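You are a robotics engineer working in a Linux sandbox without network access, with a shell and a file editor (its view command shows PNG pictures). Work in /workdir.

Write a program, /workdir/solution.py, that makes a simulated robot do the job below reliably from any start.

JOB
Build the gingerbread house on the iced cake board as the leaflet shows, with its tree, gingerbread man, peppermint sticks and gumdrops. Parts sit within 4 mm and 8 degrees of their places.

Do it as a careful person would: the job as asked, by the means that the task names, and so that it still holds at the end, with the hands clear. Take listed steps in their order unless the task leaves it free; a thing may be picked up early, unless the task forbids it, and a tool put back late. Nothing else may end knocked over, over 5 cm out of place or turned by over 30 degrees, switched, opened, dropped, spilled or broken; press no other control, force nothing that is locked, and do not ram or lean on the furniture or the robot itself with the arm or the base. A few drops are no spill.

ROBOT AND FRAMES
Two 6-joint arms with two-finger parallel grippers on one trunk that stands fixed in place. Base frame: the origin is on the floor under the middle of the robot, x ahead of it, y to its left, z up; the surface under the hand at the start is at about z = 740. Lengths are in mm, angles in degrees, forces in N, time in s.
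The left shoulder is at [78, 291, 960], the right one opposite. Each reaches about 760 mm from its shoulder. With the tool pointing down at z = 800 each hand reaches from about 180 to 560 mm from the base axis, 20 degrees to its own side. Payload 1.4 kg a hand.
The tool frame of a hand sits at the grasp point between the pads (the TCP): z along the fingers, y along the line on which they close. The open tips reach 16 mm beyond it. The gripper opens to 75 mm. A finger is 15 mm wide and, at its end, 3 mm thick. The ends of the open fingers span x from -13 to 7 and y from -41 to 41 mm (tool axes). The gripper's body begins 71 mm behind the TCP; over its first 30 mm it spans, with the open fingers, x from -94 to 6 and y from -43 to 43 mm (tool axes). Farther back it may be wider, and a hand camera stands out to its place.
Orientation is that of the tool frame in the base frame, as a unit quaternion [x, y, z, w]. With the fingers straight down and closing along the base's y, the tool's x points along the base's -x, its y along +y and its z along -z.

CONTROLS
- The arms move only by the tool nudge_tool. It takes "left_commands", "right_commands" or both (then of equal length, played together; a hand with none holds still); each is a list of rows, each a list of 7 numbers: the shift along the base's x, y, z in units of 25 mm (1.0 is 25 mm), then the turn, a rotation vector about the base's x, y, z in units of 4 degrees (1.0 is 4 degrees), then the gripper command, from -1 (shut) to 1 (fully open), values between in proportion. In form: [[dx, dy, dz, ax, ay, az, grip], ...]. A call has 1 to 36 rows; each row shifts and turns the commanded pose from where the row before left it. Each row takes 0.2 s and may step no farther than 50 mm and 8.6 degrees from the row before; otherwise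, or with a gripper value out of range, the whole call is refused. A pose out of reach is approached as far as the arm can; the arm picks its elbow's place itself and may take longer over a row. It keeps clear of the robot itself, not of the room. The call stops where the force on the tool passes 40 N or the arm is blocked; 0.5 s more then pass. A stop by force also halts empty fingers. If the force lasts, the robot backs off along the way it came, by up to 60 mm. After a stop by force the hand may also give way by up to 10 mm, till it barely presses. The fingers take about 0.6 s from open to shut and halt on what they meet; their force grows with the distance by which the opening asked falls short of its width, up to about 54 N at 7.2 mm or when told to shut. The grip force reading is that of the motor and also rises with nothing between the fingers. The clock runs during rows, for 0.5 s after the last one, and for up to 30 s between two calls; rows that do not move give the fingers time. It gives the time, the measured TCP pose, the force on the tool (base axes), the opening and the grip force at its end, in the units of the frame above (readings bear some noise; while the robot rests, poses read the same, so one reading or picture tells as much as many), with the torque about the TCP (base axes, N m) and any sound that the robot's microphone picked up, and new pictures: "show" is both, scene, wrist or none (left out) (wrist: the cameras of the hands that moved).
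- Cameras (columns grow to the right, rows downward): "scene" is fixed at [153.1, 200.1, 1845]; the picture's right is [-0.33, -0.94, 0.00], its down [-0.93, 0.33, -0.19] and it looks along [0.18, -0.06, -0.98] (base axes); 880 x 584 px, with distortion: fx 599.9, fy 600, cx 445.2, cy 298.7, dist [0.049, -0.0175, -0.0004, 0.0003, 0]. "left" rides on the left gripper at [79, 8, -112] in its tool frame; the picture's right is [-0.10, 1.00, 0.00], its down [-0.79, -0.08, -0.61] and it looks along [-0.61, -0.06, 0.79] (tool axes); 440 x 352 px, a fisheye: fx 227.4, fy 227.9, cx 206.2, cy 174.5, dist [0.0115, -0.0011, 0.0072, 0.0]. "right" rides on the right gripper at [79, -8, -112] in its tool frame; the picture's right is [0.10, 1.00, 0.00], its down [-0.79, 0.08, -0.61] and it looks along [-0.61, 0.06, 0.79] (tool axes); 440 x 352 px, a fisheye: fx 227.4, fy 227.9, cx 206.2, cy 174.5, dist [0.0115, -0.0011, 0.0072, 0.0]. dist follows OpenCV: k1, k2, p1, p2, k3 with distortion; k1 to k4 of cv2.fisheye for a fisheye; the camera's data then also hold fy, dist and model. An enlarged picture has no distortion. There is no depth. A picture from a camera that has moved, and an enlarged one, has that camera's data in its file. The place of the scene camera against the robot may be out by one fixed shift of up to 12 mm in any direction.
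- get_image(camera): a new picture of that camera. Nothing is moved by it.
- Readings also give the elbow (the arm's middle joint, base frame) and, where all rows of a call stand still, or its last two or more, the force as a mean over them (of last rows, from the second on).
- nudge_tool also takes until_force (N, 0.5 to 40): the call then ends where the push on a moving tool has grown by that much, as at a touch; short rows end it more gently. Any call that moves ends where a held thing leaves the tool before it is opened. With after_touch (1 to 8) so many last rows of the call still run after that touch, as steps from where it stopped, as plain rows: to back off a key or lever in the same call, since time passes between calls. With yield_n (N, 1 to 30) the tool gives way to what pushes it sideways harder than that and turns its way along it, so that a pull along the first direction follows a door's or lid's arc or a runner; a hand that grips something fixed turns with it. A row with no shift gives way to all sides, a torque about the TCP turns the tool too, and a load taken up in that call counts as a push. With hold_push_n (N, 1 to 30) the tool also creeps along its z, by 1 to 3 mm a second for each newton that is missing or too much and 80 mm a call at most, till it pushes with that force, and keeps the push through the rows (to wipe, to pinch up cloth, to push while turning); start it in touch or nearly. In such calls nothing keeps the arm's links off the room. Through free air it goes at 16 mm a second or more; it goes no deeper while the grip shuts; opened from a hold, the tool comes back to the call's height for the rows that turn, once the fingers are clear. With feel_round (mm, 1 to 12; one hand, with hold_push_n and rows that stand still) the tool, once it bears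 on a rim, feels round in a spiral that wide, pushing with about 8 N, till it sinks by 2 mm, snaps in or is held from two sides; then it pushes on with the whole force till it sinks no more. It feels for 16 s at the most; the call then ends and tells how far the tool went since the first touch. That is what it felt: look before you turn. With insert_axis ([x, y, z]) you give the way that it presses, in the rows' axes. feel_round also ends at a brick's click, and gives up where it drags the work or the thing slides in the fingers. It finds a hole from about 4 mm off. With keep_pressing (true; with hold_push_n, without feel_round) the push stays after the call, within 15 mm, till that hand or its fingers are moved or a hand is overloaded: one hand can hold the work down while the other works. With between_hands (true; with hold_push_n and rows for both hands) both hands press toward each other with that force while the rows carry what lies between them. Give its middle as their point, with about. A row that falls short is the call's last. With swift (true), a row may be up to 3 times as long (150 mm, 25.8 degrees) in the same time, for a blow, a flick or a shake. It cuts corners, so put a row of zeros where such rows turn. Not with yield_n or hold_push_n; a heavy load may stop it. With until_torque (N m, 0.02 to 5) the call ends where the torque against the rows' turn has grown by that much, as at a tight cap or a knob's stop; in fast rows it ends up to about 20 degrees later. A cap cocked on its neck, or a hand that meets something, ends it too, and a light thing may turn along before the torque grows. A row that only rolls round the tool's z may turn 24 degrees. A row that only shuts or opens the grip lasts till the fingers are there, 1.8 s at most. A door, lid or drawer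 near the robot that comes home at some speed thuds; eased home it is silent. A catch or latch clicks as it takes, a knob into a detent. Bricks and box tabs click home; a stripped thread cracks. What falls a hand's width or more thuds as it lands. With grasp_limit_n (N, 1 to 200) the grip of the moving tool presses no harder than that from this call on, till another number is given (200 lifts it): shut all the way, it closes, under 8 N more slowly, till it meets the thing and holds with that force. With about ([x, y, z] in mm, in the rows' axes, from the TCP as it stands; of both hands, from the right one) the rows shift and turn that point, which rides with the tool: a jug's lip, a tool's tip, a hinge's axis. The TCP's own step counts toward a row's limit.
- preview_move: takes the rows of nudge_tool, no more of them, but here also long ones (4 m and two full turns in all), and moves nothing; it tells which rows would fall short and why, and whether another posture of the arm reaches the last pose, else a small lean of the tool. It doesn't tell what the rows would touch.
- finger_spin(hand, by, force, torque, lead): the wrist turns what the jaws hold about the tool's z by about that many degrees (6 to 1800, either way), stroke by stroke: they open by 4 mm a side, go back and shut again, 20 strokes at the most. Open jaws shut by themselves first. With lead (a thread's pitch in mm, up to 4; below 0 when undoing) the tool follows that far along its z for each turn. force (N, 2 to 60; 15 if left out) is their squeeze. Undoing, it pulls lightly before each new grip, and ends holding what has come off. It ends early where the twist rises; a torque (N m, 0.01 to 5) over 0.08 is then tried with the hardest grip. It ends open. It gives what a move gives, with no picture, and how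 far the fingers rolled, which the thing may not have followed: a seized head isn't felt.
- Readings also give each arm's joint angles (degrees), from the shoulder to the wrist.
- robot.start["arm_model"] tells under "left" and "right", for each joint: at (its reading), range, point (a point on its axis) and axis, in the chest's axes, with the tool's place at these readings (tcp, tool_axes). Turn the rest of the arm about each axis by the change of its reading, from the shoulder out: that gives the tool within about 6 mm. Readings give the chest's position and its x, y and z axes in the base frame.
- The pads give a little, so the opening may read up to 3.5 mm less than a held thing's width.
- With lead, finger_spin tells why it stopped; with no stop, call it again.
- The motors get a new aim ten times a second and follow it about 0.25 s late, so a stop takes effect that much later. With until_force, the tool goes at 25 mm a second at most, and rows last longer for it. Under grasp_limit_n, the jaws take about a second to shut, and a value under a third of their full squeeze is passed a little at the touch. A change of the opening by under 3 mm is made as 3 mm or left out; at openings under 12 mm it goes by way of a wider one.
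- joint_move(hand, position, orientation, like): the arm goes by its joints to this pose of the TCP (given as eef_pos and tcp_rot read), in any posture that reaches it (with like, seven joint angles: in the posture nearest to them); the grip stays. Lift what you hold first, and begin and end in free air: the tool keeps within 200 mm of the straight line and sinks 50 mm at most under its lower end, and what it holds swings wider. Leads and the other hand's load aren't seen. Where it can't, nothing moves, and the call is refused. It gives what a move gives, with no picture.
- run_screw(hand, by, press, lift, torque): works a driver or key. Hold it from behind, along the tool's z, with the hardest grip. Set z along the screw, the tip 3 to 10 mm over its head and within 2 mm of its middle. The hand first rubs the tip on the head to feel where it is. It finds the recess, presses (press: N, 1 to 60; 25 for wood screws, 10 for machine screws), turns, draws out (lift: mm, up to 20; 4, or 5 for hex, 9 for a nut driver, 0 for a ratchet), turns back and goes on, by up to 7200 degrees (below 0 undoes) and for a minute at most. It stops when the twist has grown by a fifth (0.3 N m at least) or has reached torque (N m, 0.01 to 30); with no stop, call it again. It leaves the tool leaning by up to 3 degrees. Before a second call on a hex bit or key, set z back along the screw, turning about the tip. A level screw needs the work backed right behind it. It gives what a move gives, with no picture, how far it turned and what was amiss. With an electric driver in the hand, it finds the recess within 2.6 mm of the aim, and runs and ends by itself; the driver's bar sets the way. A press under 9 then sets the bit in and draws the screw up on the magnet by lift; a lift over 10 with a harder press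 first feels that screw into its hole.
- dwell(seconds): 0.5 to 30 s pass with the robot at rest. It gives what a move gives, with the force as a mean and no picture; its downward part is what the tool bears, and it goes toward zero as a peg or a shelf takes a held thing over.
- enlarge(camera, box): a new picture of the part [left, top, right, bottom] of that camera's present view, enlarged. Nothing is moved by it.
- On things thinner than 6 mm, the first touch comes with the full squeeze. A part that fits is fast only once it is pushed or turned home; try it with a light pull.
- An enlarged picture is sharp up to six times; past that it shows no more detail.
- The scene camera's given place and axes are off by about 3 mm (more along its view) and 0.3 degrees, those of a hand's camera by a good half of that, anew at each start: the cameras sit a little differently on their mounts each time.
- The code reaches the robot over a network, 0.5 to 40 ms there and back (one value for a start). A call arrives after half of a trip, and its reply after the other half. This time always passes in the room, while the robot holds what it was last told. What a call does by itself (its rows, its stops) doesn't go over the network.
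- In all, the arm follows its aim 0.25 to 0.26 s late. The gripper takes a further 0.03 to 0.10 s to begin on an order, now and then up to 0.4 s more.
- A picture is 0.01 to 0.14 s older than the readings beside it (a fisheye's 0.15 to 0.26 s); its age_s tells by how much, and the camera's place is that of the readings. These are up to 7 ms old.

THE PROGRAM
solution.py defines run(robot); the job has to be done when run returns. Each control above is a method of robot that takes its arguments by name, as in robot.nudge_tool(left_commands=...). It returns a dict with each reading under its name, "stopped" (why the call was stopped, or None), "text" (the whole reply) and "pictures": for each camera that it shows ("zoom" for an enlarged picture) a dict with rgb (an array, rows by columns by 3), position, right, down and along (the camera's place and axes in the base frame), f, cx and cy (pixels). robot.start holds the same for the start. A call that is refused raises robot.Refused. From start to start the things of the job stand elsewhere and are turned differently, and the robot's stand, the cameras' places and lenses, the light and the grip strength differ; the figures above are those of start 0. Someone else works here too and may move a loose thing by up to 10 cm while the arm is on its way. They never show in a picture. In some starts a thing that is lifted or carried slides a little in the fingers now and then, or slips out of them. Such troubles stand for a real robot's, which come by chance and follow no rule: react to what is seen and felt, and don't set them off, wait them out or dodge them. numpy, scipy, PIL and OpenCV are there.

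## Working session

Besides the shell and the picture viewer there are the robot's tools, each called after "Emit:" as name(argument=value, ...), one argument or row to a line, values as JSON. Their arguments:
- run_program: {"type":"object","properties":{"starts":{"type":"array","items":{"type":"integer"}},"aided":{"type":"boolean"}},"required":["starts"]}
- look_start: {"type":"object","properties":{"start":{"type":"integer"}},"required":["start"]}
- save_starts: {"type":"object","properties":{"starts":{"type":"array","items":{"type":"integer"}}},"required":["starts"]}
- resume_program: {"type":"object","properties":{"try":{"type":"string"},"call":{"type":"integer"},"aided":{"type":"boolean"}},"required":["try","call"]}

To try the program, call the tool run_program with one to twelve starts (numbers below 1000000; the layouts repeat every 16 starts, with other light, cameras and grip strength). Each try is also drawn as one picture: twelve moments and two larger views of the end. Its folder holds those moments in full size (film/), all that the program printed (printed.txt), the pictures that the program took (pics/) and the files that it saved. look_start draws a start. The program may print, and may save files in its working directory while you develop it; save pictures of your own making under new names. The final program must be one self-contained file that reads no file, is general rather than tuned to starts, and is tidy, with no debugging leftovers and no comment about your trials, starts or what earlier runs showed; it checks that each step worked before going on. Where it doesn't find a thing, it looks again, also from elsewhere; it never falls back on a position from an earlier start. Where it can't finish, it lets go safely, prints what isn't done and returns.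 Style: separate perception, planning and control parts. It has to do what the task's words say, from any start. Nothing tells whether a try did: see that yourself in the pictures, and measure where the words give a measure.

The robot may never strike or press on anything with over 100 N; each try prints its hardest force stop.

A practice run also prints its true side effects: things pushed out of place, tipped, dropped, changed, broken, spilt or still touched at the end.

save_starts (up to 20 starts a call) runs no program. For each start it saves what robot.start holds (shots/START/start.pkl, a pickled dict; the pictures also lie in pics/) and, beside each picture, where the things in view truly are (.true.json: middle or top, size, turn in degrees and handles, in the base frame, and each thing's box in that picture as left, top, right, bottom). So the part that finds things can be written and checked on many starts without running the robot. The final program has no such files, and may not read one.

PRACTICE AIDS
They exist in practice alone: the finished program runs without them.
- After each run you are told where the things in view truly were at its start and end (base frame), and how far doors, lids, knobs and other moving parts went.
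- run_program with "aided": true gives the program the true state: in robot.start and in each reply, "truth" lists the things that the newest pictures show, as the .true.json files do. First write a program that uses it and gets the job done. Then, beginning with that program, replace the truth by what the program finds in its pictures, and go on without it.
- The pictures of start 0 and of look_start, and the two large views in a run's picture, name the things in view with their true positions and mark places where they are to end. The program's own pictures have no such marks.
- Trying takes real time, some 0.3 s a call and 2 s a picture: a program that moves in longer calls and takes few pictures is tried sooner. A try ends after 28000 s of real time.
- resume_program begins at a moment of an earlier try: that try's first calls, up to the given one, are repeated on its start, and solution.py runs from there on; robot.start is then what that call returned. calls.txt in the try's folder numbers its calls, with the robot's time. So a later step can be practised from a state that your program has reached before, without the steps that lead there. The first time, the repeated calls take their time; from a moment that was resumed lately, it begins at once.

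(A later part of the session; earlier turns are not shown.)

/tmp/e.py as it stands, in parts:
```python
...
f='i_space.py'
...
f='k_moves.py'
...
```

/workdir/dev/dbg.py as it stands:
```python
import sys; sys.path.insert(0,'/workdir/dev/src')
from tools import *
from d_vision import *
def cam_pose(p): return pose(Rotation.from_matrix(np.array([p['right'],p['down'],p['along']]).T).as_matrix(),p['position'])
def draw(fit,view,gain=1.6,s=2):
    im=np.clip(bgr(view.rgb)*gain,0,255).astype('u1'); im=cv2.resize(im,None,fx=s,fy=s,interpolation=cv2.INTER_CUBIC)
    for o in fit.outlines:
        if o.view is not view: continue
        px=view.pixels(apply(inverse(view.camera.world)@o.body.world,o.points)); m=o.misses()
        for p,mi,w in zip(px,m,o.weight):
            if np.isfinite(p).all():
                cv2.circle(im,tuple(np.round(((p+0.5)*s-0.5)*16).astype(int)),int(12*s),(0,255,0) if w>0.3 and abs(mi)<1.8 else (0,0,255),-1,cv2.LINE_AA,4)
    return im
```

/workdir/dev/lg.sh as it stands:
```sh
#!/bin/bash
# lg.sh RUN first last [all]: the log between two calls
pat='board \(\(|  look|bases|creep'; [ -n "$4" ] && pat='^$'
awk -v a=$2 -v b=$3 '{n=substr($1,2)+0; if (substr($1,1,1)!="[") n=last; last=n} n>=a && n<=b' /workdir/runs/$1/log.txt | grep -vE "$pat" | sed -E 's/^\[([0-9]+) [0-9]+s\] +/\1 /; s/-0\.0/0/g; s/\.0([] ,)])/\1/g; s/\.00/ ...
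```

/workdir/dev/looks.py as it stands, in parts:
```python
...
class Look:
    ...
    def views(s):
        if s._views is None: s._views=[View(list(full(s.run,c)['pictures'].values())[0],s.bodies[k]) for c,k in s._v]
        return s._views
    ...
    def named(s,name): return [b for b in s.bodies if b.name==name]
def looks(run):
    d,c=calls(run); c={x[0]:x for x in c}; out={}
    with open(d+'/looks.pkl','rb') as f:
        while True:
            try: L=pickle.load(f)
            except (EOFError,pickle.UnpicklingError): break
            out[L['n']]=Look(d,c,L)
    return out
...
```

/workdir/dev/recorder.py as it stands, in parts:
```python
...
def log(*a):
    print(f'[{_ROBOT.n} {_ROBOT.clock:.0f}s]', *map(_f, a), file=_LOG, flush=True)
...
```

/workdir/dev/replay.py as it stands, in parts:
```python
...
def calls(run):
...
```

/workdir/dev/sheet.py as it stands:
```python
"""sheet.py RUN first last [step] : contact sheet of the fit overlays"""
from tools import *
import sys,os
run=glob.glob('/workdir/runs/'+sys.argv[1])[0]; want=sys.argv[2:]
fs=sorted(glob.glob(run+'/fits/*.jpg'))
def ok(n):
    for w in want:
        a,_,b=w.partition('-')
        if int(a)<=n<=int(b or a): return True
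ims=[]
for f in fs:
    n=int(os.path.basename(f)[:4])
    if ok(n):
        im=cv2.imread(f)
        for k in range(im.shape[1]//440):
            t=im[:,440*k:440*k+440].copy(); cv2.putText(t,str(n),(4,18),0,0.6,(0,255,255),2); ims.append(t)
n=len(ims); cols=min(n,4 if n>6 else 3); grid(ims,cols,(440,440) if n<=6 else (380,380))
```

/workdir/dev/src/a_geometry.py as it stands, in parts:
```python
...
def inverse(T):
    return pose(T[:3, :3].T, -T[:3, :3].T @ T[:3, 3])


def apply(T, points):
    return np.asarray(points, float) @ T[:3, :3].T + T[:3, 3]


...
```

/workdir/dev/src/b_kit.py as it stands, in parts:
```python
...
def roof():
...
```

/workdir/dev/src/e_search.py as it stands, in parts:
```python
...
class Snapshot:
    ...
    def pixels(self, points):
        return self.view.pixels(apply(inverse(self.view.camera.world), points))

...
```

```bash
cd /workdir/dev; for s in 32 35 36 40 41 42 45 46; do echo == $s; grep -h "SET " ../runs/029_start$s/log.txt | cut -c1-140; done; cat recorder.py
```

```text
== 32
[127 250s]   SET wall [-0.1 -1.3 -0.5 -1.2 -0.0 0.4] TRUE ([0.1 -0.7 0.0],1,0)
[184 317s]   SET wall [0.1 -0.6 -0.3 -0.4 -0.2 0.1] TRUE ([-0.3 -0.7 0.0],0,0)
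[238 382s]   SET door [0.6 0.1 -0.3 0.1 0.0 -0.8] TRUE ([0.8 -0.4 0.0],0,0)
[324 473s]   SET window gable [1.9 -0.7 -0.3 -0.8 0.1 -0.2] TRUE ([-0.0 1.5 -0.5],1,0)
[416 560s]   SET doorway gable [0.4 0.7 -0.7 0.5 0.4 0.1] TRUE ([-1.7 0.6 -0.5],1,2)
== 35
[134 254s]   SET wall [-0.1 0.4 -1.1 1.1 0.3 0.6] TRUE ([-0.2 0.4 0.0],0,0)
[188 314s]   SET wall [0.1 0.2 -0.7 0.2 0.3 0.3] TRUE ([0.0 0.4 0.0],0,0)
[239 387s]   SET door [-0.4 -0.3 -2.1 -1.3 0.8 -0.4] TRUE ([-0.6 0.4 0.0],0,0)
[316 465s]   SET window gable [-0.3 -0.1 -2.5 0.1 0.3 -0.4] TRUE ([0.9 -0.7 -0.5],0,0)
[411 569s]   SET doorway gable [-1.7 1.2 -1.4 -0.5 -0.1 0.0] TRUE ([-1.9 1.5 -0.5],0,0)
[494 668s]   SET roof [-0.3 -1.2 -1.5 0.0 0.3 -0.1] TRUE ([0.0 -1.9 -2.3],0,38)
== 36
[132 266s]   SET wall [-0.6 0.4 -3.0 0.3 -0.4 0.6] TRUE ([-0.4 1.6 0.0],0,0)
[192 373s]   SET wall [0.2 0.7 -2.0 0.4 0.9 0.4] TRUE ([-0.1 0.1 0.0],0,0)
[245 442s]   SET door [0.1 -0.5 -1.2 -0.4 -0.1 0.7] TRUE ([-0.3 0.7 0.0],0,0)
[321 512s]   SET window gable [0.2 0.1 -2.2 -1.1 0.3 0.4] TRUE ([0.4 -1.0 -0.5],0,0)
[396 586s]   SET doorway gable [1.4 2.0 -1.5 -0.3 0.0 0.2] TRUE ([2.1 1.4 -0.5],0,0)
[478 693s]   SET roof [1.5 2.8 -1.4 0.6 0.4 -0.6] TRUE ([1.9 1.9 -0.8],-1,38)
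== 40
[131 260s]   SET wall [0.1 -0.4 -0.7 0.0 -0.0 0.4] TRUE ([-0.2 -2.1 0.0],0,0)
[182 325s]   SET wall [-0.1 -1.2 -1.0 -1.0 0.2 0.4] TRUE ([0.3 -2.2 0.0],0,0)
[235 397s]   SET door [0.1 -1.6 -1.0 -1.1 0.0 0.3] TRUE ([0.2 0.5 0.0],0,0)
[339 497s]   SET window gable [2.1 1.4 -1.4 0.6 -0.6 0.5] TRUE ([2.9 -0.9 -0.5],0,0)
[436 600s]   SET doorway gable [0.9 -0.5 -0.1 -0.8 -0.8 0.6] TRUE ([1.3 -0.0 -0.5],1,0)
== 41
[132 248s]   SET wall [0.1 -1.0 -1.0 -0.8 -0.1 0.2] TRUE ([0.0 0.7 0.0],0,0)
[186 312s]   SET wall [0.2 -1.4 -0.8 -1.5 0.0 0.6] TRUE ([0.5 0.2 0.0],1,0)
[242 384s]   SET door [-0.0 -0.4 -1.2 -0.7 0.1 -1.8] TRUE ([-0.5 0.3 0.0],0,0)
[318 456s]   SET window gable [1.1 2.5 -1.2 1.0 0.3 0.6] TRUE ([0.9 0.1 -0.5],0,1)
[416 548s]   SET doorway gable [-0.7 1.1 -2.0 -0.4 0.2 -0.2] TRUE ([-1.1 1.3 -0.5],0,0)
[482 632s]   SET roof [1.0 2.1 -1.5 1.0 0.7 -0.9] TRUE ([1.2 1.4 -1.3],-1,38)
== 42
[132 258s]   SET wall [0.4 -0.7 -0.4 0.0 0.1 -0.0] TRUE ([-0.1 -0.9 -0.0],0,0)
[185 332s]   SET wall [0.0 0.2 -0.7 0.4 0.1 -0.3] TRUE ([0.4 -1.6 -0.0],0,0)
[238 395s]   SET door [-0.7 0.1 -1.0 -0.4 0.4 0.1] TRUE ([0.3 -0.7 -0.0],0,0)
[318 485s]   SET window gable [0.5 -0.3 -1.4 0.2 0.1 0.3] TRUE ([1.4 -1.0 -0.5],0,0)
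[406 573s]   SET doorway gable [-0.1 -0.4 -1.3 -0.2 0.2 0.3] TRUE ([0.1 -0.7 -0.5],1,1)
[511 696s]   SET roof [0.7 0.1 -1.0 -0.3 0.4 0.6] TRUE ([1.1 -0.1 -1.4],0,38)
== 45
[131 249s]   SET wall [0.8 0.5 0.2 0.6 -0.0 -0.6] TRUE ([1.3 1.2 0.0],0,0)
[185 314s]   SET wall [0.2 0.1 -0.3 -0.3 0.1 0.3] TRUE ([0.3 0.5 0.0],1,0)
[238 395s]   SET door [0.5 -0.3 -0.4 -0.1 -0.0 -0.6] TRUE ([0.6 1.5 0.0],1,0)
[313 466s]   SET window gable [-0.4 0.2 -1.2 -0.3 0.4 -0.2] TRUE ([0.1 -0.9 -0.5],0,0)
[392 548s]   SET doorway gable [1.4 0.6 -1.4 -0.1 0.2 0.2] TRUE ([1.7 -0.7 -0.5],0,0)
[448 626s]   SET roof [1.7 -0.8 -0.7 -1.0 0.3 1.1] TRUE ([1.4 -2.0 -1.2],2,38)
== 46
[126 254s]   SET wall [0.2 -0.7 -0.3 -0.4 0.2 0.3] TRUE ([1.0 0.5 0.0],1,0)
[174 315s]   SET wall [-0.9 -0.9 -1.2 -0.6 0.3 0.1] TRUE ([-2.0 -1.5 0.0],1,0)
[229 391s]   SET door [-0.7 -0.8 -1.0 -1.1 0.1 -0.1] TRUE ([0.1 1.2 0.0],0,0)
[362 498s]   SET window gable [2.2 0.7 -0.6 0.8 -0.3 0.1] TRUE ([2.6 -0.5 -0.5],0,0)
[444 586s]   SET doorway gable [-0.3 -0.6 -2.6 0.7 -0.0 0.0] TRUE ([-0.9 -0.7 -0.5],0,0)
[563 717s]   SET roof [-0.7 -1.5 -0.7 -1.1 -0.2 -1.2] TRUE ([-1.3 -0.7 -1.2],-1,38)


# ---------------- development only ----------------
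import pickle as _pickle, sys as _sys, traceback as _tb, time as _time
class _Recorder:
    def __init__(s, robot):
        s._r, s.start, s.Refused, s.n = robot, robot.start, robot.Refused, 0
        s._f = open('calls.pkl', 'wb'); s._dump('start', {}, robot.start); s.clock = 0; s.base = 0; s.truth = robot.start.get('truth')
    def _dump(s, name, args, reply):
        light = dict(reply)
        if 'pictures' in light: light['pictures'] = {k: {a: b for a, b in p.items() if a != 'rgb'} for k, p in light['pictures'].items()}
        _pickle.dump((s.n, name, args, light), s._f); s._f.flush()
    def __getattr__(s, name):
        def call(**args):
            s.n += 1
            reply = getattr(s._r, name)(**args); s._dump(name, args, reply); s.clock = reply.get('clock', s.clock)
            if reply.get('truth'):
                t = reply['truth']; t = t['things'] if isinstance(t, dict) else t; names = {x['name'] for x in t}
                old = s.truth or []; old = old['things'] if isinstance(old, dict) else old
                s.truth = t + [x for x in old if sum(y['name'] == x['name'] for y in t) < sum(y['name'] == x['name'] for y in old) and all(np.linalg.norm(np.subtract(y['centre'], x['centre'])) > 6 or y['name'] != x['name'] or ('tree' in x['name'] and abs((y['yaw'] - x['yaw'] + 90) % 180 - 90) > 45) for y in t)]
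            return reply
        return call
_LOG = None; _ROBOT = None
def _f(a):
    if isinstance(a, (float, np.floating)): return f'{a:.2f}'
    if isinstance(a, np.ndarray): return '[' + ' '.join(f'{v:.1f}' for v in a.ravel()) + ']'
    if isinstance(a, (list, tuple)): return '(' + ','.join(_f(v) for v in a) + ')'
    return str(a)
def log(*a):
    print(f'[{_ROBOT.n} {_ROBOT.clock:.0f}s]', *map(_f, a), file=_LOG, flush=True)
def degrees_of(T):
    v = pose_twist(T); v[3:] = np.degrees(v[3:]); return v
_SCENE = None
_view_init = View.__init__
def _numbered(s, picture, camera):
    _view_init(s, picture, camera); s.n = _ROBOT.n if _ROBOT else 0
View.__init__ = _numbered
def _bodies():
    return [*_SCENE.things, _SCENE.mount, *(b for a in _SCENE.arms for b in (*a.parts, a.camera))]
def show(fit, views):
    import os
    B = _bodies(); ix = lambda b: B.index(b) if b in B else None
    with open('looks.pkl', 'ab') as f:
        _pickle.dump(dict(n=_ROBOT.n, bodies=[(b.name, b.local, ix(b.parent), _SCENE.places.get(b)) for b in B], views=[(v.n, ix(v.camera)) for v in views],
                          free=[ix(b) for b in fit.free], start=fit.start, prior=np.diag(fit.prior) ** -0.5, watched=sorted({ix(o.body) for o in fit.outlines}), truth=_ROBOT.truth,
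                          tints=[_SCENE.tints.get(a) for a in _SCENE.arms]), f)
    os.makedirs('fits', exist_ok=True); ims = []
    for view in views:
        im = np.clip(view.rgb[..., ::-1] * (150 / max(np.percentile(view.rgb, 80), 30)), 0, 255).astype('u1').copy()
        for o in fit.outlines:
            if o.view is not view: continue
            px = view.pixels(apply(inverse(view.camera.world) @ o.body.world, o.points))
            for p, mi, w in zip(px, o.misses(), o.weight):
                if np.isfinite(p).all() and np.abs(p).max() < 2000:
                    cv2.circle(im, tuple(np.round(p * 16).astype(int).tolist()), 14, (0, 255, 0) if w > 0.3 and abs(mi) < 1.8 else (0, 0, 255), -1, cv2.LINE_AA, 4)
        pad = np.zeros((440, 440, 3), 'u1'); pad[:im.shape[0], :im.shape[1]] = im[:440, :440]; ims.append(pad)
    cv2.imwrite(f'fits/{_ROBOT.n:04d}.jpg', np.hstack(ims))
def true_place(part, transfer):
    t = _ROBOT.truth
    if not t: return None
    t = t['things'] if isinstance(t, dict) else t
    b = [x for x in t if 'board' in x['name']]
    if b: _ROBOT.board = b[0]
    b = _ROBOT.board; B = inverse(shift(*b['centre'][:2], 750) @ turn(Z, b['yaw'])); c = apply(transfer.place, corners(part).mean(axis=0))
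    key = part.name.split()[-1] if 'tree' not in part.name else 'tree'
    t = [x for x in t if key in x['name']]
    if not t: return None
    x = min(t, key=lambda x: np.linalg.norm(apply(B, x['centre']) - c))
    return transfer.place[:3, :3].T @ (apply(B, x['centre']) - c), int((x['yaw'] - b['yaw'] + 45) % 90 - 45), x['tilt']
def true_all(scene):
    class T: pass
    out = []
    for part, place in scene.places.items():
        T.place = place; t = true_place(part, T)
        out.append(f"\n    {part.name}: {_f(t)}")
    return ''.join(out)
def _key(r):
    return np.r_[r['left_eef_pos'], r['right_eef_pos'], r['left_joint angles'], r['right_joint angles'], r['clock'] / 10]
def checkpoint(scene):
    reply = _ROBOT.dwell(seconds=0.5)
    state = dict(things=[(b.name, b.local, scene.things.index(b.parent) if b.parent in scene.things else None, scene.places.get(b)) for b in scene.things],
                 arms=[(a.aim, a.offsets, a.bias, a.sag, a.opening, a.camera.local, scene.tints[a]) for a in scene.arms], far=scene.far_edge, table=scene.table, mount=scene.mount.local,
                 start=_ROBOT.first, n=_ROBOT.n, truth=_ROBOT.truth, extra={k: v for k, v in scene.__dict__.items() if k in ('board_start',)})
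    _pickle.dump(state, open(f'state_{_ROBOT.n}.pkl', 'wb')); np.save(f'state_{_ROBOT.n}.npy', _key(reply)); log('STATE', _ROBOT.n, 'cpu', _time.process_time())
_STATE = None
def _resume(robot):
    global _STATE
    import glob
    robot.first = robot.start
    if robot.start['clock'] < 1: return
    d, f = min((np.linalg.norm(np.load(f) - _key(robot.start)), f) for f in sorted(glob.glob('/workdir/runs/*/state_*.npy'), reverse=True))
    _STATE = _pickle.load(open(f[:-3] + 'pkl', 'rb')); robot.first = _STATE['start']; robot.n = _STATE['n']; robot.truth = _STATE['truth']
    robot.now, robot.start = robot.start, robot.first
    log('resumed', f, d)
def resumed(scene):
    global _SCENE
    state, _SCENE = _STATE, scene
    if not state: return None
    scene.things = [Body(n, T, SHAPES[n]) for n, T, p, _ in state['things']]; scene.board = scene.things[0]; scene.unseen = []; scene.far_edge = state['far']
    scene.table, scene.mount.local = state['table'], state['mount']; scene.__dict__.update(state['extra'])
    for b, (n, T, p, place) in zip(scene.things, state['things']):
        b.parent = None if p is None else scene.things[p]
        if place is not None: scene.places[b] = place
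    for a, s in zip(scene.arms, state['arms']):
        a.aim, a.offsets, a.bias, a.sag, a.opening, a.camera.local, scene.tints[a] = s; a._note(_ROBOT.now); a.wanted = a.read
    return scene
_survey, _leaflet, _build = survey, leaflet, build
def survey(scene):
    if not resumed(scene): _survey(scene)
def leaflet():
    return [[s for s in g if not any(b.name == s.name and any(np.allclose(place, p) for p in s.places) for b, place in _SCENE.places.items())] for g in _leaflet()]
def build(scene, steps):
    checkpoint(scene); return _build(scene, steps)
_run = run
def run(robot):
    global _LOG, _ROBOT
    np.set_printoptions(suppress=True, precision=2, linewidth=200)
    _ROBOT = _Recorder(robot); _LOG = open('log.txt', 'w')
    _resume(_ROBOT)
    try: _run(_ROBOT)
    except Exception:
        _tb.print_exc(file=_LOG); _LOG.flush(); print("CRASH", _tb.format_exc().splitlines()[-1])
```

```bash
cd /workdir/dev; ./py sheet.py 029_start41 513 530 558
```

```text
(no output)
```

View /tmp/v.png

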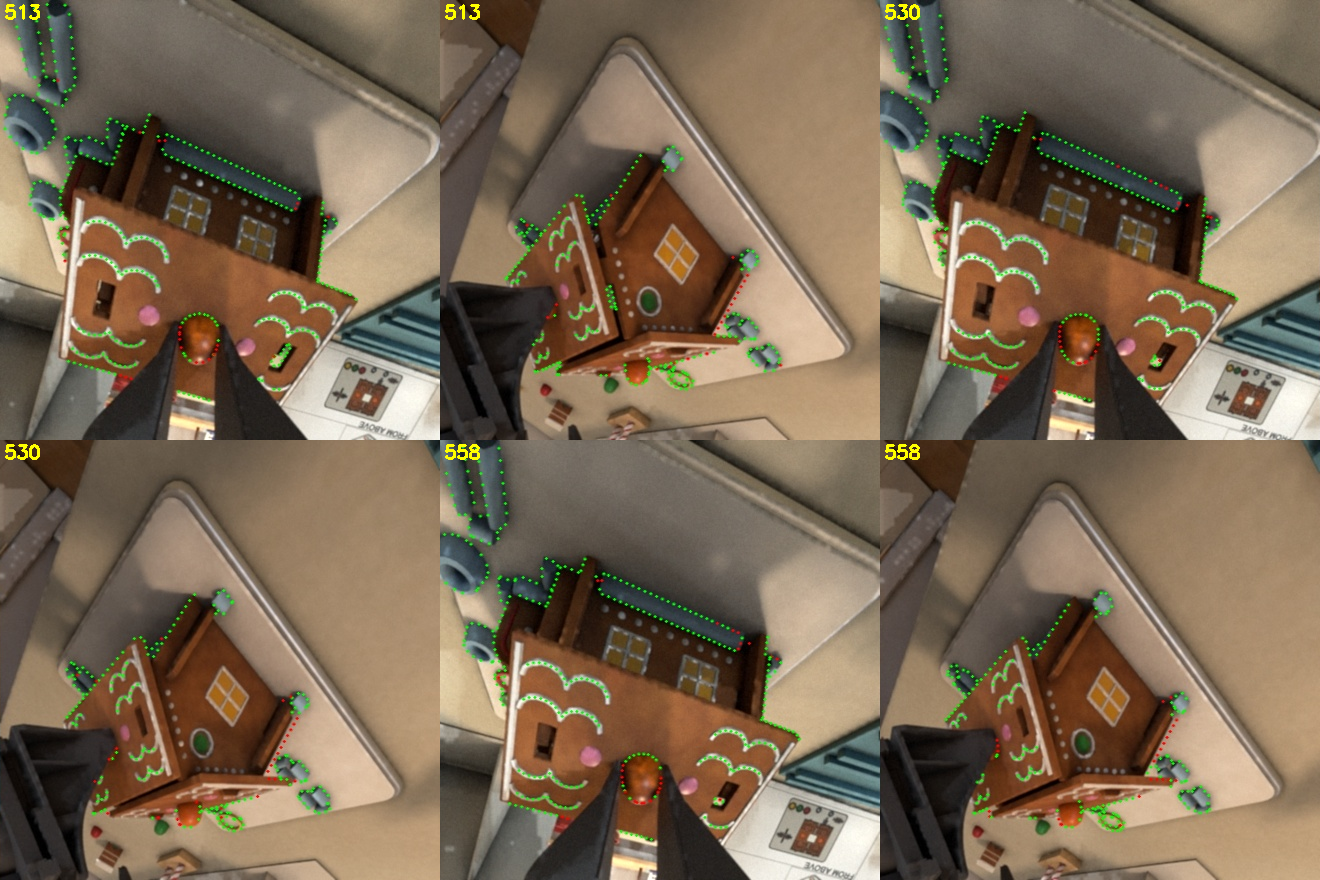

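```bash
cd /workdir/dev; cat > /tmp/z.py <<'E'
import cv2,numpy as np,sys
R='/workdir/runs/029_start41/pics/'
def ld(n):
    im=cv2.imread(R+f'{n}_zoom.png').astype(float); im=np.clip((im/np.percentile(im,90))**0.7*255,0,255).astype('u1'); return im
import os
print([f for f in sorted(os.listdir(R)) if f.endswith('png') and 510<int(f[:3])<580])
def crop(n,x,y,w=110,s=4):
    im=ld(n)[y:y+w,x:x+w]; im=cv2.resize(im,None,fx=s,fy=s,interpolation=cv2.INTER_CUBIC); cv2.putText(im,str(n),(4,18),0,0.6,(0,255,255),2); return im
cv2.imwrite('/tmp/v.png',np.vstack([np.hstack([crop(529,55,245),crop(529,225,300),crop(530,110,240)]),np.hstack([crop(557,55,245),crop(557,225,300),crop(558,110,240)])]))
E
python3 /tmp/z.py
```

```text
['522_zoom.png', '523_zoom.png', '526_zoom.png', '528_zoom.png', '531_zoom.png', '536_zoom.png', '543_zoom.png', '546_zoom.png', '547_zoom.png', '549_zoom.png', '550_zoom.png', '555_zoom.png', '556_zoom.png', '558_zoom.png', '559_zoom.png', '561_zoom.png', '562_zoom.png', '566_zoom.png', '567_zoom.png', '572_zoom.png', '573_zoom.png', '576_zoom.png', '577_zoom.png', '579_zoom.png'][ WARN:0@0.019] global loadsave.cpp:275 findDecoder imread_('/workdir/runs/029_start41/pics/529_zoom.png'): can't open/read file: check file path/integrity
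Traceback (most recent call last):
  File "/tmp/z.py", line 9, in <module>
    cv2.imwrite('/tmp/v.png',np.vstack([np.hstack([crop(529,55,245),crop(529,225,300),crop(530,110,240)]),np.hstack([crop(557,55,245),crop(557,225,300),crop(558,110,240)])]))
                                                   ~~~~^^^^^^^^^^^^
  File "/tmp/z.py", line 8, in crop
    im=ld(n)[y:y+w,x:x+w]; im=cv2.resize(im,None,fx=s,fy=s,interpolation=cv2.INTER_CUBIC); cv2.putText(im,str(n),(4,18),0,0.6,(0,255,255),2); return im
       ~~^^^
  File "/tmp/z.py", line 4, in ld
    im=cv2.imread(R+f'{n}_zoom.png').astype(float); im=np.clip((im/np.percentile(im,90))**0.7*255,0,255).astype('u1'); return im
       ^^^^^^^^^^^^^^^^^^^^^^^^^^^^^^^^^^^^
AttributeError: 'NoneType' object has no attribute 'astype'
```

View /tmp/v.png

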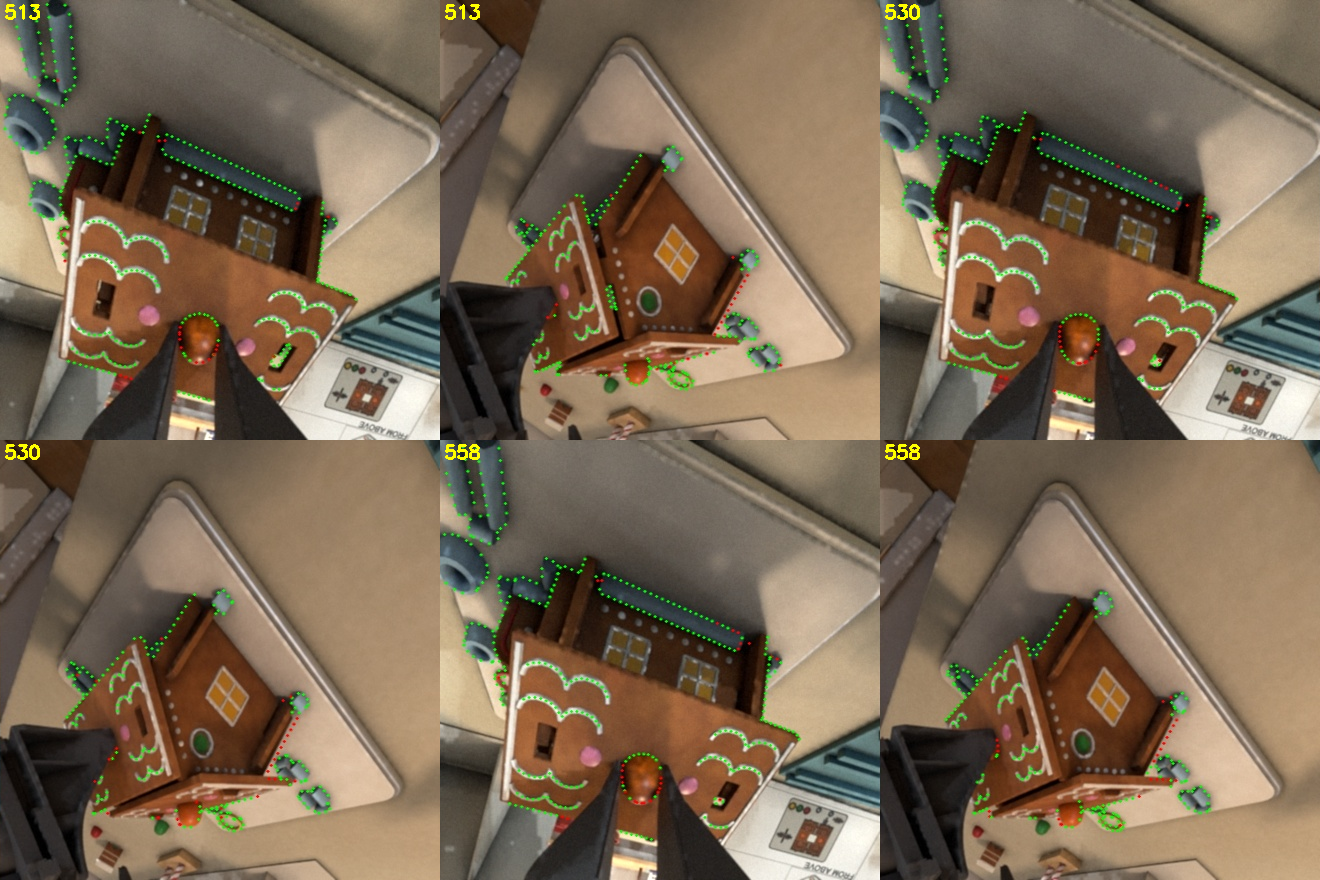

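```bash
cd /workdir/dev; cat looks.py; cat replay.py; sed -n '525,533p' ../runs/029_start41/calls.txt | cut -c1-200; ls ../runs/029_start41/pics | grep png | wc -l;  grep -c "enlarge\|get_image" ../runs/029_start41/calls.txt; wc -l ../runs/029_start41/calls.txt
```

```text
"""the looks of a run, restored with the present models"""
from replay import *
from l_handle import *
from tools import grid,rectify,bgr
from dbg import draw
class Look:
    def __init__(s,d,calls,L):
        s.n,s.truth,s.run,s.tints=L['n'],L['truth'],d,L.get('tints'); s.bodies=[]; side=1
        for name,T,p,place in L['bodies']:
            mesh=SHAPES.get(name)
            if name=='mount': mesh=block(MOUNT_LOW,MOUNT_HIGH,HAND)
            if name.endswith(' hand'): mesh=PALM
            if name=='finger': mesh=FINGERS[side]; side=-side
            if name=='link': mesh=block((-36,-36,-30),(36,36,280),UNSURE)
            b=Body(name,T,mesh); b.kind=name; b.place=place; s.bodies.append(b)
        for b,(_,_,p,_) in zip(s.bodies,L['bodies']): b.parent=None if p is None else s.bodies[p]
        s._v=[(calls[n],c) for n,c in L['views']]; s._views=None
        s.freeb=[s.bodies[i] for i in L['free']]; s.start=L['start']; s.after=[b.local for b in s.freeb]
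        pr=L['prior'].reshape(-1,6).copy(); pr[:,3:]=np.degrees(pr[:,3:]); s.free=dict(zip(s.freeb,pr))
        s.watched=[s.bodies[i] for i in L['watched']]; s.others=[b for b in s.bodies if b.mesh]; s.board=s.bodies[0]
    @property
    def views(s):
        if s._views is None: s._views=[View(list(full(s.run,c)['pictures'].values())[0],s.bodies[k]) for c,k in s._v]
        return s._views
    def rewind(s):
        for b,T in zip(s.freeb,s.start): b.local=T
    def named(s,name): return [b for b in s.bodies if b.name==name]
def looks(run):
    d,c=calls(run); c={x[0]:x for x in c}; out={}
    with open(d+'/looks.pkl','rb') as f:
        while True:
            try: L=pickle.load(f)
            except (EOFError,pickle.UnpicklingError): break
            out[L['n']]=Look(d,c,L)
    return out
def flat(view,T,ur,vr,s=5,**k):
    """a view rectified onto the xy plane of T"""
    C=view.camera.world; z=dict(rgb=view.rgb,position=C[:3,3],right=C[:3,0],down=C[:3,1],along=C[:3,2],f=view.f[0],cx=view.centre[0],cy=view.centre[1])
    return rectify(z,T[:3,3],T[:3,0],T[:3,1],ur,vr,s,**k)
def deg(T):
    v=pose_twist(T); v[3:]=np.degrees(v[3:]); return np.round(v,1)
np.set_printoptions(suppress=True,precision=2,linewidth=200)
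import sys; sys.path.insert(0,'/workdir/dev')
import pickle,cv2,glob,os,numpy as np
def calls(run):
    d=glob.glob(f'/workdir/runs/{run}')[0]; out=[]
    with open(d+'/calls.pkl','rb') as f:
        while True:
            try: out.append(pickle.load(f))
            except (EOFError,pickle.UnpicklingError): break
    files=sorted((f for f in os.listdir(d+'/pics') if f.endswith('.png') and not f.startswith('000_')),key=lambda f:int(f.split('_')[0])); i=0
    for n,name,args,r in out:
        for k,p in (r.get('pictures') or {}).items():
            if n==0: p['file']=f'000_{k}.png'
            else: p['file']=files[i]; assert k in files[i]; i+=1
    return d,out
def full(d,c):
    n,name,args,r=c; r=dict(r)
    if r.get('pictures'): r['pictures']={k:dict(p,rgb=cv2.imread(f'{d}/pics/'+p['file'])[...,::-1].copy()) for k,p in r['pictures'].items()}
    return r
class End(BaseException): pass
class Replay:
    """gives the recorded replies in order, whatever is asked"""
    class Refused(Exception): pass
    def __init__(s,run,until=None):
        s.d,s.c=calls(run); s.start=full(s.d,s.c[0]); s.i=0; s.until=until or len(s.c)-1
    def __getattr__(s,name):
        def call(**a):
            s.i+=1
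            if s.i>s.until: raise End()
            if s.c[s.i][1]!=name: print('replay diverges at',s.i,name,s.c[s.i][1]); raise End()
            return full(s.d,s.c[s.i])
        return call
525 692.7 s nudge_tool
526 693.4 s nudge_tool
527 694.2 s nudge_tool
528 694.9 s nudge_tool
529 695.0 s enlarge
530 695.0 s enlarge
531 697.0 s nudge_tool
532 697.8 s nudge_tool
533 697.8 s enlarge
276
273
706 ../runs/029_start41/calls.txt
```

```bash
cd /workdir/dev; cat > /tmp/z.py <<'E'
from looks import *
L=looks('029_start41')
def br(im): 
    im=im.astype(float); return np.clip((im/np.percentile(im,90))**0.7*255,0,255).astype('u1')
out=[]
for n in (513,530,558):
    l=L[n]; roof=[b for b in l.named('roof') if b.parent is not l.board][0]
    v=l.views[0]; row=[]
    for y in (48.2,-48.2):
        p=v.pixels(apply(inverse(v.camera.world)@roof.world,[(0,y,6)]))[0].astype(int)
        im=br(v.rgb[...,::-1]); c=cv2.resize(im[p[1]-40:p[1]+40,p[0]-40:p[0]+40],(400,400),interpolation=cv2.INTER_CUBIC); row.append(c)
    v=l.views[1]; im=br(v.rgb[...,::-1]); row.append(cv2.resize(im[200:400,40:240],(400,400),interpolation=cv2.INTER_CUBIC))
    out.append(np.hstack(row))
cv2.imwrite('/tmp/v.png',np.vstack(out))
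E
./py /tmp/z.py
```

```text
(no output)
```

View /tmp/v.png

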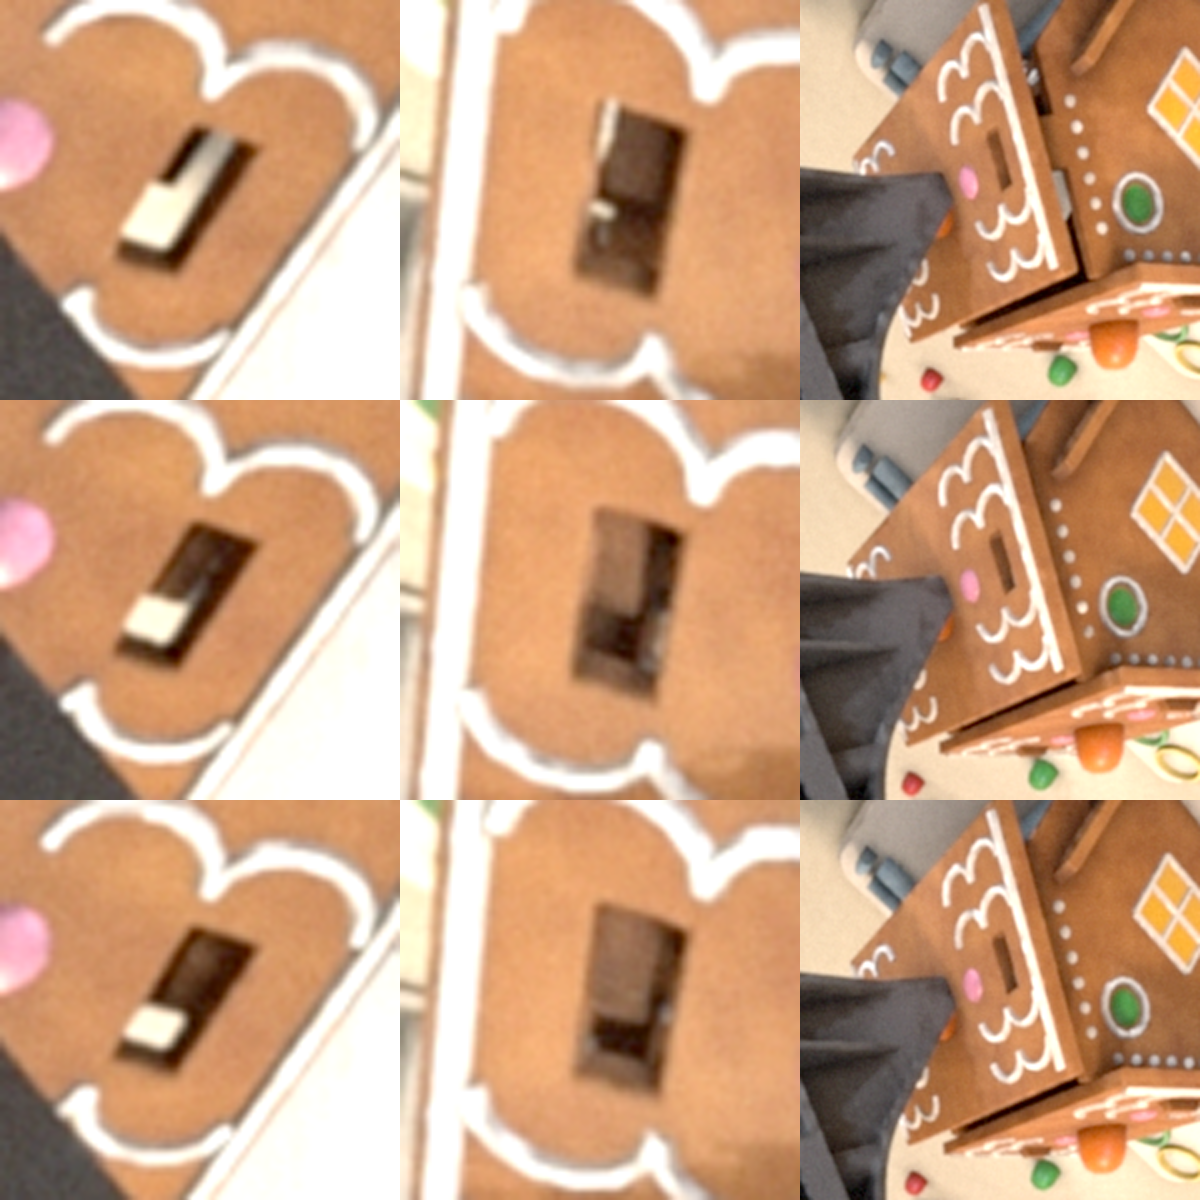

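```bash
cd /workdir/dev; cat > /tmp/z.py <<'E'
from looks import *
import re
for s in (32,35,36,40,41,42,45,46):
    L=looks(f'029_start{s}'); txt=open(f'/workdir/runs/029_start{s}/log.txt').read().split('\n')
    marks=[int(re.match(r'\[(\d+)',t)[1]) for t in txt if 'PLAN roof' in t]+[99999]
    for a,b in zip(marks,marks[1:]):
        seg=[t for t in txt if re.match(r'\[(\d+)',t) and a<=int(re.match(r'\[(\d+)',t)[1])<b]
        p=[t for t in seg if 'pinch' in t]
        if not p: continue
        n=int(re.match(r'\[(\d+)',p[0])[1]); l=L[n]
        roof=[r for r in l.named('roof') if r.parent is not None and r.parent.name.endswith('hand')][0]
        print(s,a,'closing',roof.local[1,:3],'toolz',roof.local[2,:3],'pinch',p[0].split()[-1],'jams',sum('JAM' in t for t in seg),'set',any('SET' in t for t in seg),[t.split('gripped')[1] for t in seg if 'gripped' in t])
E
./py /tmp/z.py
```

```text
32 417 closing [ 0.  1. -0.] toolz [-0. -0. -1.] pinch 94.44 jams 4 set False [' 18.70 12.80']
35 412 closing [ 0.86  0.51 -0.  ] toolz [ 0.29 -0.5  -0.82] pinch 94.75 jams 1 set True [' 18.70 13.70']
35 495 closing [-0.71  0.71 -0.01] toolz [ 0.01 -0.   -1.  ] pinch 93.74 jams 0 set False [' 18.70 14.90']
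36 397 closing [-0.86  0.5  -0.  ] toolz [ 0.21  0.36 -0.91] pinch 94.29 jams 1 set True [' 18.60 14.80']
36 479 closing [-0.49  0.87 -0.  ] toolz [-0.13 -0.08 -0.99] pinch 94.26 jams 0 set False [' 18.60 14.20']
40 437 closing [-0.5   0.87  0.01] toolz [-0.07 -0.03 -1.  ] pinch 93.84 jams 11 set False [' 18.50 13.80']
41 417 closing [-0.87  0.5  -0.  ] toolz [ 0.36  0.62 -0.7 ] pinch 94.74 jams 0 set True [' 19.00 10.10']
41 483 closing [-0.25  0.97  0.  ] toolz [ 0.01  0.   -1.  ] pinch 94.85 jams 8 set False [' 18.70 9.70']
42 407 closing [0.86 0.51 0.  ] toolz [ 0.22 -0.38 -0.9 ] pinch 94.03 jams 2 set True [' 18.90 9.70']
42 512 closing [-0.25  0.97  0.  ] toolz [-0.07 -0.02 -1.  ] pinch 94.37 jams 11 set False [' 18.90 10.00']
45 393 closing [ 0.86  0.51 -0.01] toolz [ 0.39 -0.67 -0.63] pinch 94.18 jams 0 set True [' 18.50 11.00']
45 449 closing [-0.7   0.71 -0.01] toolz [ 0.01 -0.   -1.  ] pinch 95.09 jams 6 set False [' 18.50 10.20']
46 445 closing [-0.49  0.87  0.  ] toolz [ 0.    0.01 -1.  ] pinch 93.99 jams 2 set True [' 18.60 13.50']
46 564 closing [0.86 0.51 0.  ] toolz [ 0.33 -0.56 -0.76] pinch 93.85 jams 1 set False [' 18.60 14.80']
```

```bash
cd /workdir/dev; ./lg.sh 029_start33 180 200 all | tail -32; cat > /tmp/z.py <<'E'
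from replay import *
d,c=calls('029_start33')
for n,name,a,r in c:
    if 193<=n<=199 and name=='nudge_tool':
        print(n,{k:v for k,v in a.items() if 'comm' not in k},[np.round(x,2).tolist() for k,v in a.items() if 'comm' in k for x in v][-1]); print(r['text'][:900])
E
./py /tmp/z.py | tail -42; for s in 32 35 36 40 41 42 45 46; do grep -A60 "PLAN door" ../runs/029_start$s/log.txt | grep -m2 "gripped\|PLAN door"; done
```

```text
180 creep 21.01 -0.38 [0.3 -0.6 0] [0 -0.3 -0.2 0.5 0 0]
181 creep 23.84 0.16 [-0.8 0.2 0] [0 -0.2 -0.3 0.6 0 0]
184 board (((481,0.94),(85,0.98)),((320,0.94),(77,0.97))) part [0 -1 1.9 0.5 0.1 -0.3] hands ((3.12,0.09),(0.65,0.11))
184 SET wall [-0.1 -0.1 -0.2 0.4 0.3 0] TRUE ([1.4 0.3 0],0,0)
185 STATE 185 cpu 104.38
185 PLAN door left 4.20 0 [0 0.5 -0.9 0 -3.5 35.1]
187 look door (260,0.92) (41,1) hand [-0.5 0.2 0.3] thing [1.5 -4.9] 0.30
189 look door (277,0.91) (36,0.92) hand [0 -0.1 0.5] thing [-0.4 -0.8] -0.20
191 look door (262,0.93) (45,1) hand [-0.3 0.6 -0.1] thing [0.4 -0.1] 00
191 hover 10 [-0.5 0.6 0.1] [0.3 0 -0.2]
192 creep 2.14 0.65 [0.5 1.3 0] [0 0.6 0.4 -1 0 0]
193 creep 5.69 -0.56 [-0.7 -0.3 0] [0.1 0.6 0.4 -1 0 0]
194 creep 7.96 0.72 [0.5 0.7 0] [0.1 0.7 0.3 -1.1 0 0]
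195 creep 10.59 -0.59 [-0.3 0.2 0] [0 0.4 0.3 -0.7 0 0]
196 look door (233,0.86) (44,1) hand [-1.2 0.3 -0.5] thing [0.1 -0.1] 0
196 down [-0.7 0.6 -0.1]
197 INTERRUPTED left stopped in row 3 (left hand): the held thing left the tool; the commanded pose is now the measured one ()
197 TROUBLE stopped in row 3 (left hand): the held thing left the tool; the commanded pose is now the measured one
198 PLAN door left 4.30 0 [0 0.6 -0.8 0 -4 34.7]
200 look door (218,0.76) (0,0) hand [0.2 -0.1 0.1] thing [-0.7 0.8] 0
198 {} [0.0, 0.0, 0.0, 0.0, 0.0, 0.0, -1.0]
clock: 362.4
left_eef_pos: [234.6, 491.5, 850.6]
left_tcp_rot: [0.079, 0.96, 0.022, 0.268]
left_wrist_force: [-0.3, 0.5, -1.8]
left_ft_torque: [0.02, -0.02, -0.04]
left_finger_gap: 0.0
left_finger_force: 46.2
left_joint angles: [-55.7, -7.1, 0.0, 143.6, 24.8, 64.7, -60.9]
left_elbow: [53.2, 289.1, 1222.0]
right_eef_pos: [185.3, -103.8, 947.9]
right_tcp_rot: [0.078, 0.917, 0.261, 0.291]
right_wrist_force: [0.7, -0.5, -0.3]
right_ft_torque: [-0.01, 0.03, 0.02]
right_finger_gap: 75.0
right_finger_force: 0.1
right_joint angles: [59.3, -47.4, 0.0, 151.2, 32.4, 105.7, 62.7]
right_elbow: [-28.9, -450.0, 1139.0]
left joints allow a turn about the tool's z of: [50.0, -190.0]
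chest position: [0.0, 0.0, 959.9]
chest axes: [[1.0, 0.0, 0.0], [0.0, 1.0, 0.0], [0.0, 0.0, 1.0]]
199 {} [0.0, 0.0, 0.0, 0.0, 0.0, 0.0, 0.33]
clock: 365.6
left_eef_pos: [231.2, 489.1, 888.9]
left_tcp_rot: [0.077, 0.947, 0.001, 0.311]
left_wrist_force: [-0.8, 0.2, 0.7]
left_ft_torque: [-0.03, 0.0, -0.05]
left_finger_gap: 50.0
left_finger_force: 0.0
left_joint angles: [-60.4, -12.1, 0.0, 138.8, 36.0, 57.7, -64.6]
left_elbow: [42.9, 269.3, 1217.9]
right_eef_pos: [185.3, -103.8, 947.9]
right_tcp_rot: [0.078, 0.917, 0.261, 0.291]
right_wrist_force: [0.0, 0.4, -0.1]
right_ft_torque: [0.03, 0.02, 0.02]
right_finger_gap: 75.0
right_finger_force: 0.1
right_joint angles: [59.3, -47.4, 0.0, 151.2, 32.4, 105.7, 62.7]
right_elbow: [-28.9, -450.0, 1139.0]
left joints allow a turn about the tool's z of: [50.0, -200.0]
chest position: [0.0, 0.0, 959.9]
chest axes: [[1.0, 0.0, 0.0], [0.0, 1.0, 0.0], [0.0, 0.0, 1.0]]
[185 319s] PLAN door left 4.10 0 [0.0 0.5 -0.9 -0.0 -3.5 35.1]
[197 338s]   gripped 29.60 8.00
[189 317s] PLAN door left 3.10 0 [0.0 0.1 -1.0 -0.0 -0.6 36.0]
[201 334s]   gripped 29.90 2.90
[193 375s] PLAN door left 2.80 0 [0.0 0.0 -1.0 -0.0 -0.0 36.0]
[205 393s]   gripped 29.80 4.30
[183 326s] PLAN door left 2.70 0 [0.0 0.0 -1.0 -0.0 -0.0 36.0]
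[195 344s]   gripped 29.50 7.60
[187 314s] PLAN door left 3.10 0 [0.0 0.1 -1.0 -0.0 -0.6 36.0]
[200 334s]   gripped 29.80 6.40
[186 334s] PLAN door left 4.00 0 [0.0 0.5 -0.9 -0.0 -3.5 35.1]
[197 353s]   gripped 29.80 5.00
[186 316s] PLAN door left 2.90 0 [0.0 0.1 -1.0 -0.0 -0.6 36.0]
[198 335s]   gripped 29.70 4.80
[175 317s] PLAN door left 2.70 0 [0.0 0.0 -1.0 -0.0 -0.0 36.0]
[187 334s]   gripped 29.60 8.50
```

```bash
cd /workdir/dev; ./lg.sh 029_start34 100 135 all | tail -50; ./py tr.py 029_start34 wall 105 135
```

```text
102 board (((475,0.99),(53,0.54)),((314,0.99),(104,0.81))) part [0 -0.2 1.2 -0.5 -0.3 0.1] hands ((0.63,0.40),(1.62,0.32))
105 board (((470,0.97),(65,0.66)),((309,0.98),(100,0.78))) part [0.4 0 0.2 0 0 0] hands ((0.63,0.23),(0.86,0.12))
105 hover 19.50 [0.5 0.4 20 0.2 -0.1 0] TRUE ([0.4 0.9 19],0,2) aside [0 0]
106 creep 2 1 [0.2 0 0] [0 0.2 0.3 -0.5 0 0]
107 creep 4.91 1.09 [0 -0.1 0] [0 0.2 0.3 -0.5 0 0]
108 creep 7.20 -0.16 [0.1 0.1 0] [0 0.2 0.1 -0.3 0 0]
110 board (((484,0.97),(75,0.74)),((295,0.99),(101,0.76))) part [0 0.2 0 0.2 0.1 0] hands ((0.31,0.16),(0.30,0.04))
110 moved 13 True [0.3 0.2 13 0.4 -0.1 0.1] TRUE ([0.4 0.9 12],0,2) aside [0 0]
111 creep 4.53 -1.53 [-0.1 -0.6 0] [0 0.3 0.2 -0.4 0 0]
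112 creep 6.59 0.94 [0.1 -0.2 0] [0 0.3 0.2 -0.4 0 0]
113 creep 9.50 0.94 [-0.3 -0.6 0] [0 0.2 0.3 -0.5 0 0]
115 board (((457,0.99),(61,0.66)),((326,0.99),(95,0.86))) part [-0.3 0.1 -1.4 0.4 0.2 -0.2] hands ((0.93,0.17),(0.38,0.04))
115 moved 3.50 True [-0.3 0.4 2.6 0.6 0.2 0] TRUE ([0.4 0.9 3],0,2) aside [0 0]
116 creep 2.31 0.70 [0.8 0.6 0] [0 0.3 0.2 -0.4 0 0]
117 creep 2.61 1.20 [0.6 0.3 0] [0 0.2 0 -0.2 0 0.1]
118 creep 2.87 2.44 [0.7 0.1 0] [0 0.2 0 -0.1 0 0.1]
119 creep 3.27 3.54 [0.7 0.1 0] [0 0.1 0.1 -0.3 0 0]
121 board (((449,1),(49,0.82)),((326,0.98),(94,0.97))) part [0.3 0.1 -0.1 0.4 -0.2 -0.6] hands ((0.34,0.09),(0.27,0.08))
121 moved -1 True [0.1 1.2 -0.7 1.3 0.1 -0.4] TRUE ([0.4 0.9 0],0,2) aside [0 0]
123 creep 2.53 0.89 [0.6 0 0] [0 -0.2 -0.3 0.5 0 0]
124 creep 7.84 -2.31 [0.7 -0.2 0] [0 -0.2 -0.3 0.5 0 0]
125 creep 10.64 0.20 [0.3 -0.5 0] [0 -0.2 -0.3 0.5 0 0]
126 creep 13.04 0.60 [0.3 -0.4 0] [0 -0.2 -0.3 0.5 0 0]
127 creep 16.75 -0.71 [0.2 -0.3 0] [0 -0.2 -0.3 0.5 0 0]
128 creep 19.76 01 [-0.1 0.2 0] [0 -0.2 -0.4 0.6 0 0]
129 creep 22.86 -0.10 [-0.1 0.2 0] [0 -0.2 -0.4 0.6 0 0]
130 creep 24.26 0.10 [-0.2 0.3 0] [0 -0.1 -0.2 0.3 0 0]
133 scattered 12 0.35 0.42
133 board (((500,0.98),(9,0.15)),((289,0.96),(56,0.60))) part [-0.4 -3.4 -10.5 7.4 -1.5 -2.2] hands ((2.09,0.13),(0.38,0.17))
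133 SET wall [-0.4 -2.4 -15.2 8.6 -1.2 -2.7] TRUE ([0.3 -15.2 -4],0,34)
134 STATE 134 cpu 84.92
134 PLAN wall left 0.10 0 [0 0 -1 0 0 49]
105 enlar wall [-0.4 -0.9 19. ] yaw 0 tilt 2
106 nudge wall [-0.4 -0.9 17. ] yaw 0 tilt 2
107 nudge wall [-0.4 -0.9 14. ] yaw 0 tilt 2
108 nudge wall [-0.4 -0.9 12. ] yaw 0 tilt 2
111 nudge wall [0.7 0.1 7. ] yaw 0 tilt 2
112 nudge wall [ 0.6 -0.9  5. ] yaw 0 tilt 2
113 nudge wall [ 0.6 -0.9  3. ] yaw 0 tilt 2
115 enlar wall [-0.4 -0.9  3. ] yaw 0 tilt 2
116 nudge wall [-0.4 -0.9  0. ] yaw 0 tilt 2
122 nudge wall [-0.5 -1.9  0. ] yaw 0 tilt 1
123 nudge wall [-0.2  2.1  0. ] yaw 0 tilt 7
131 nudge wall [-0.3 15.2 -4. ] yaw 0 tilt 34
```

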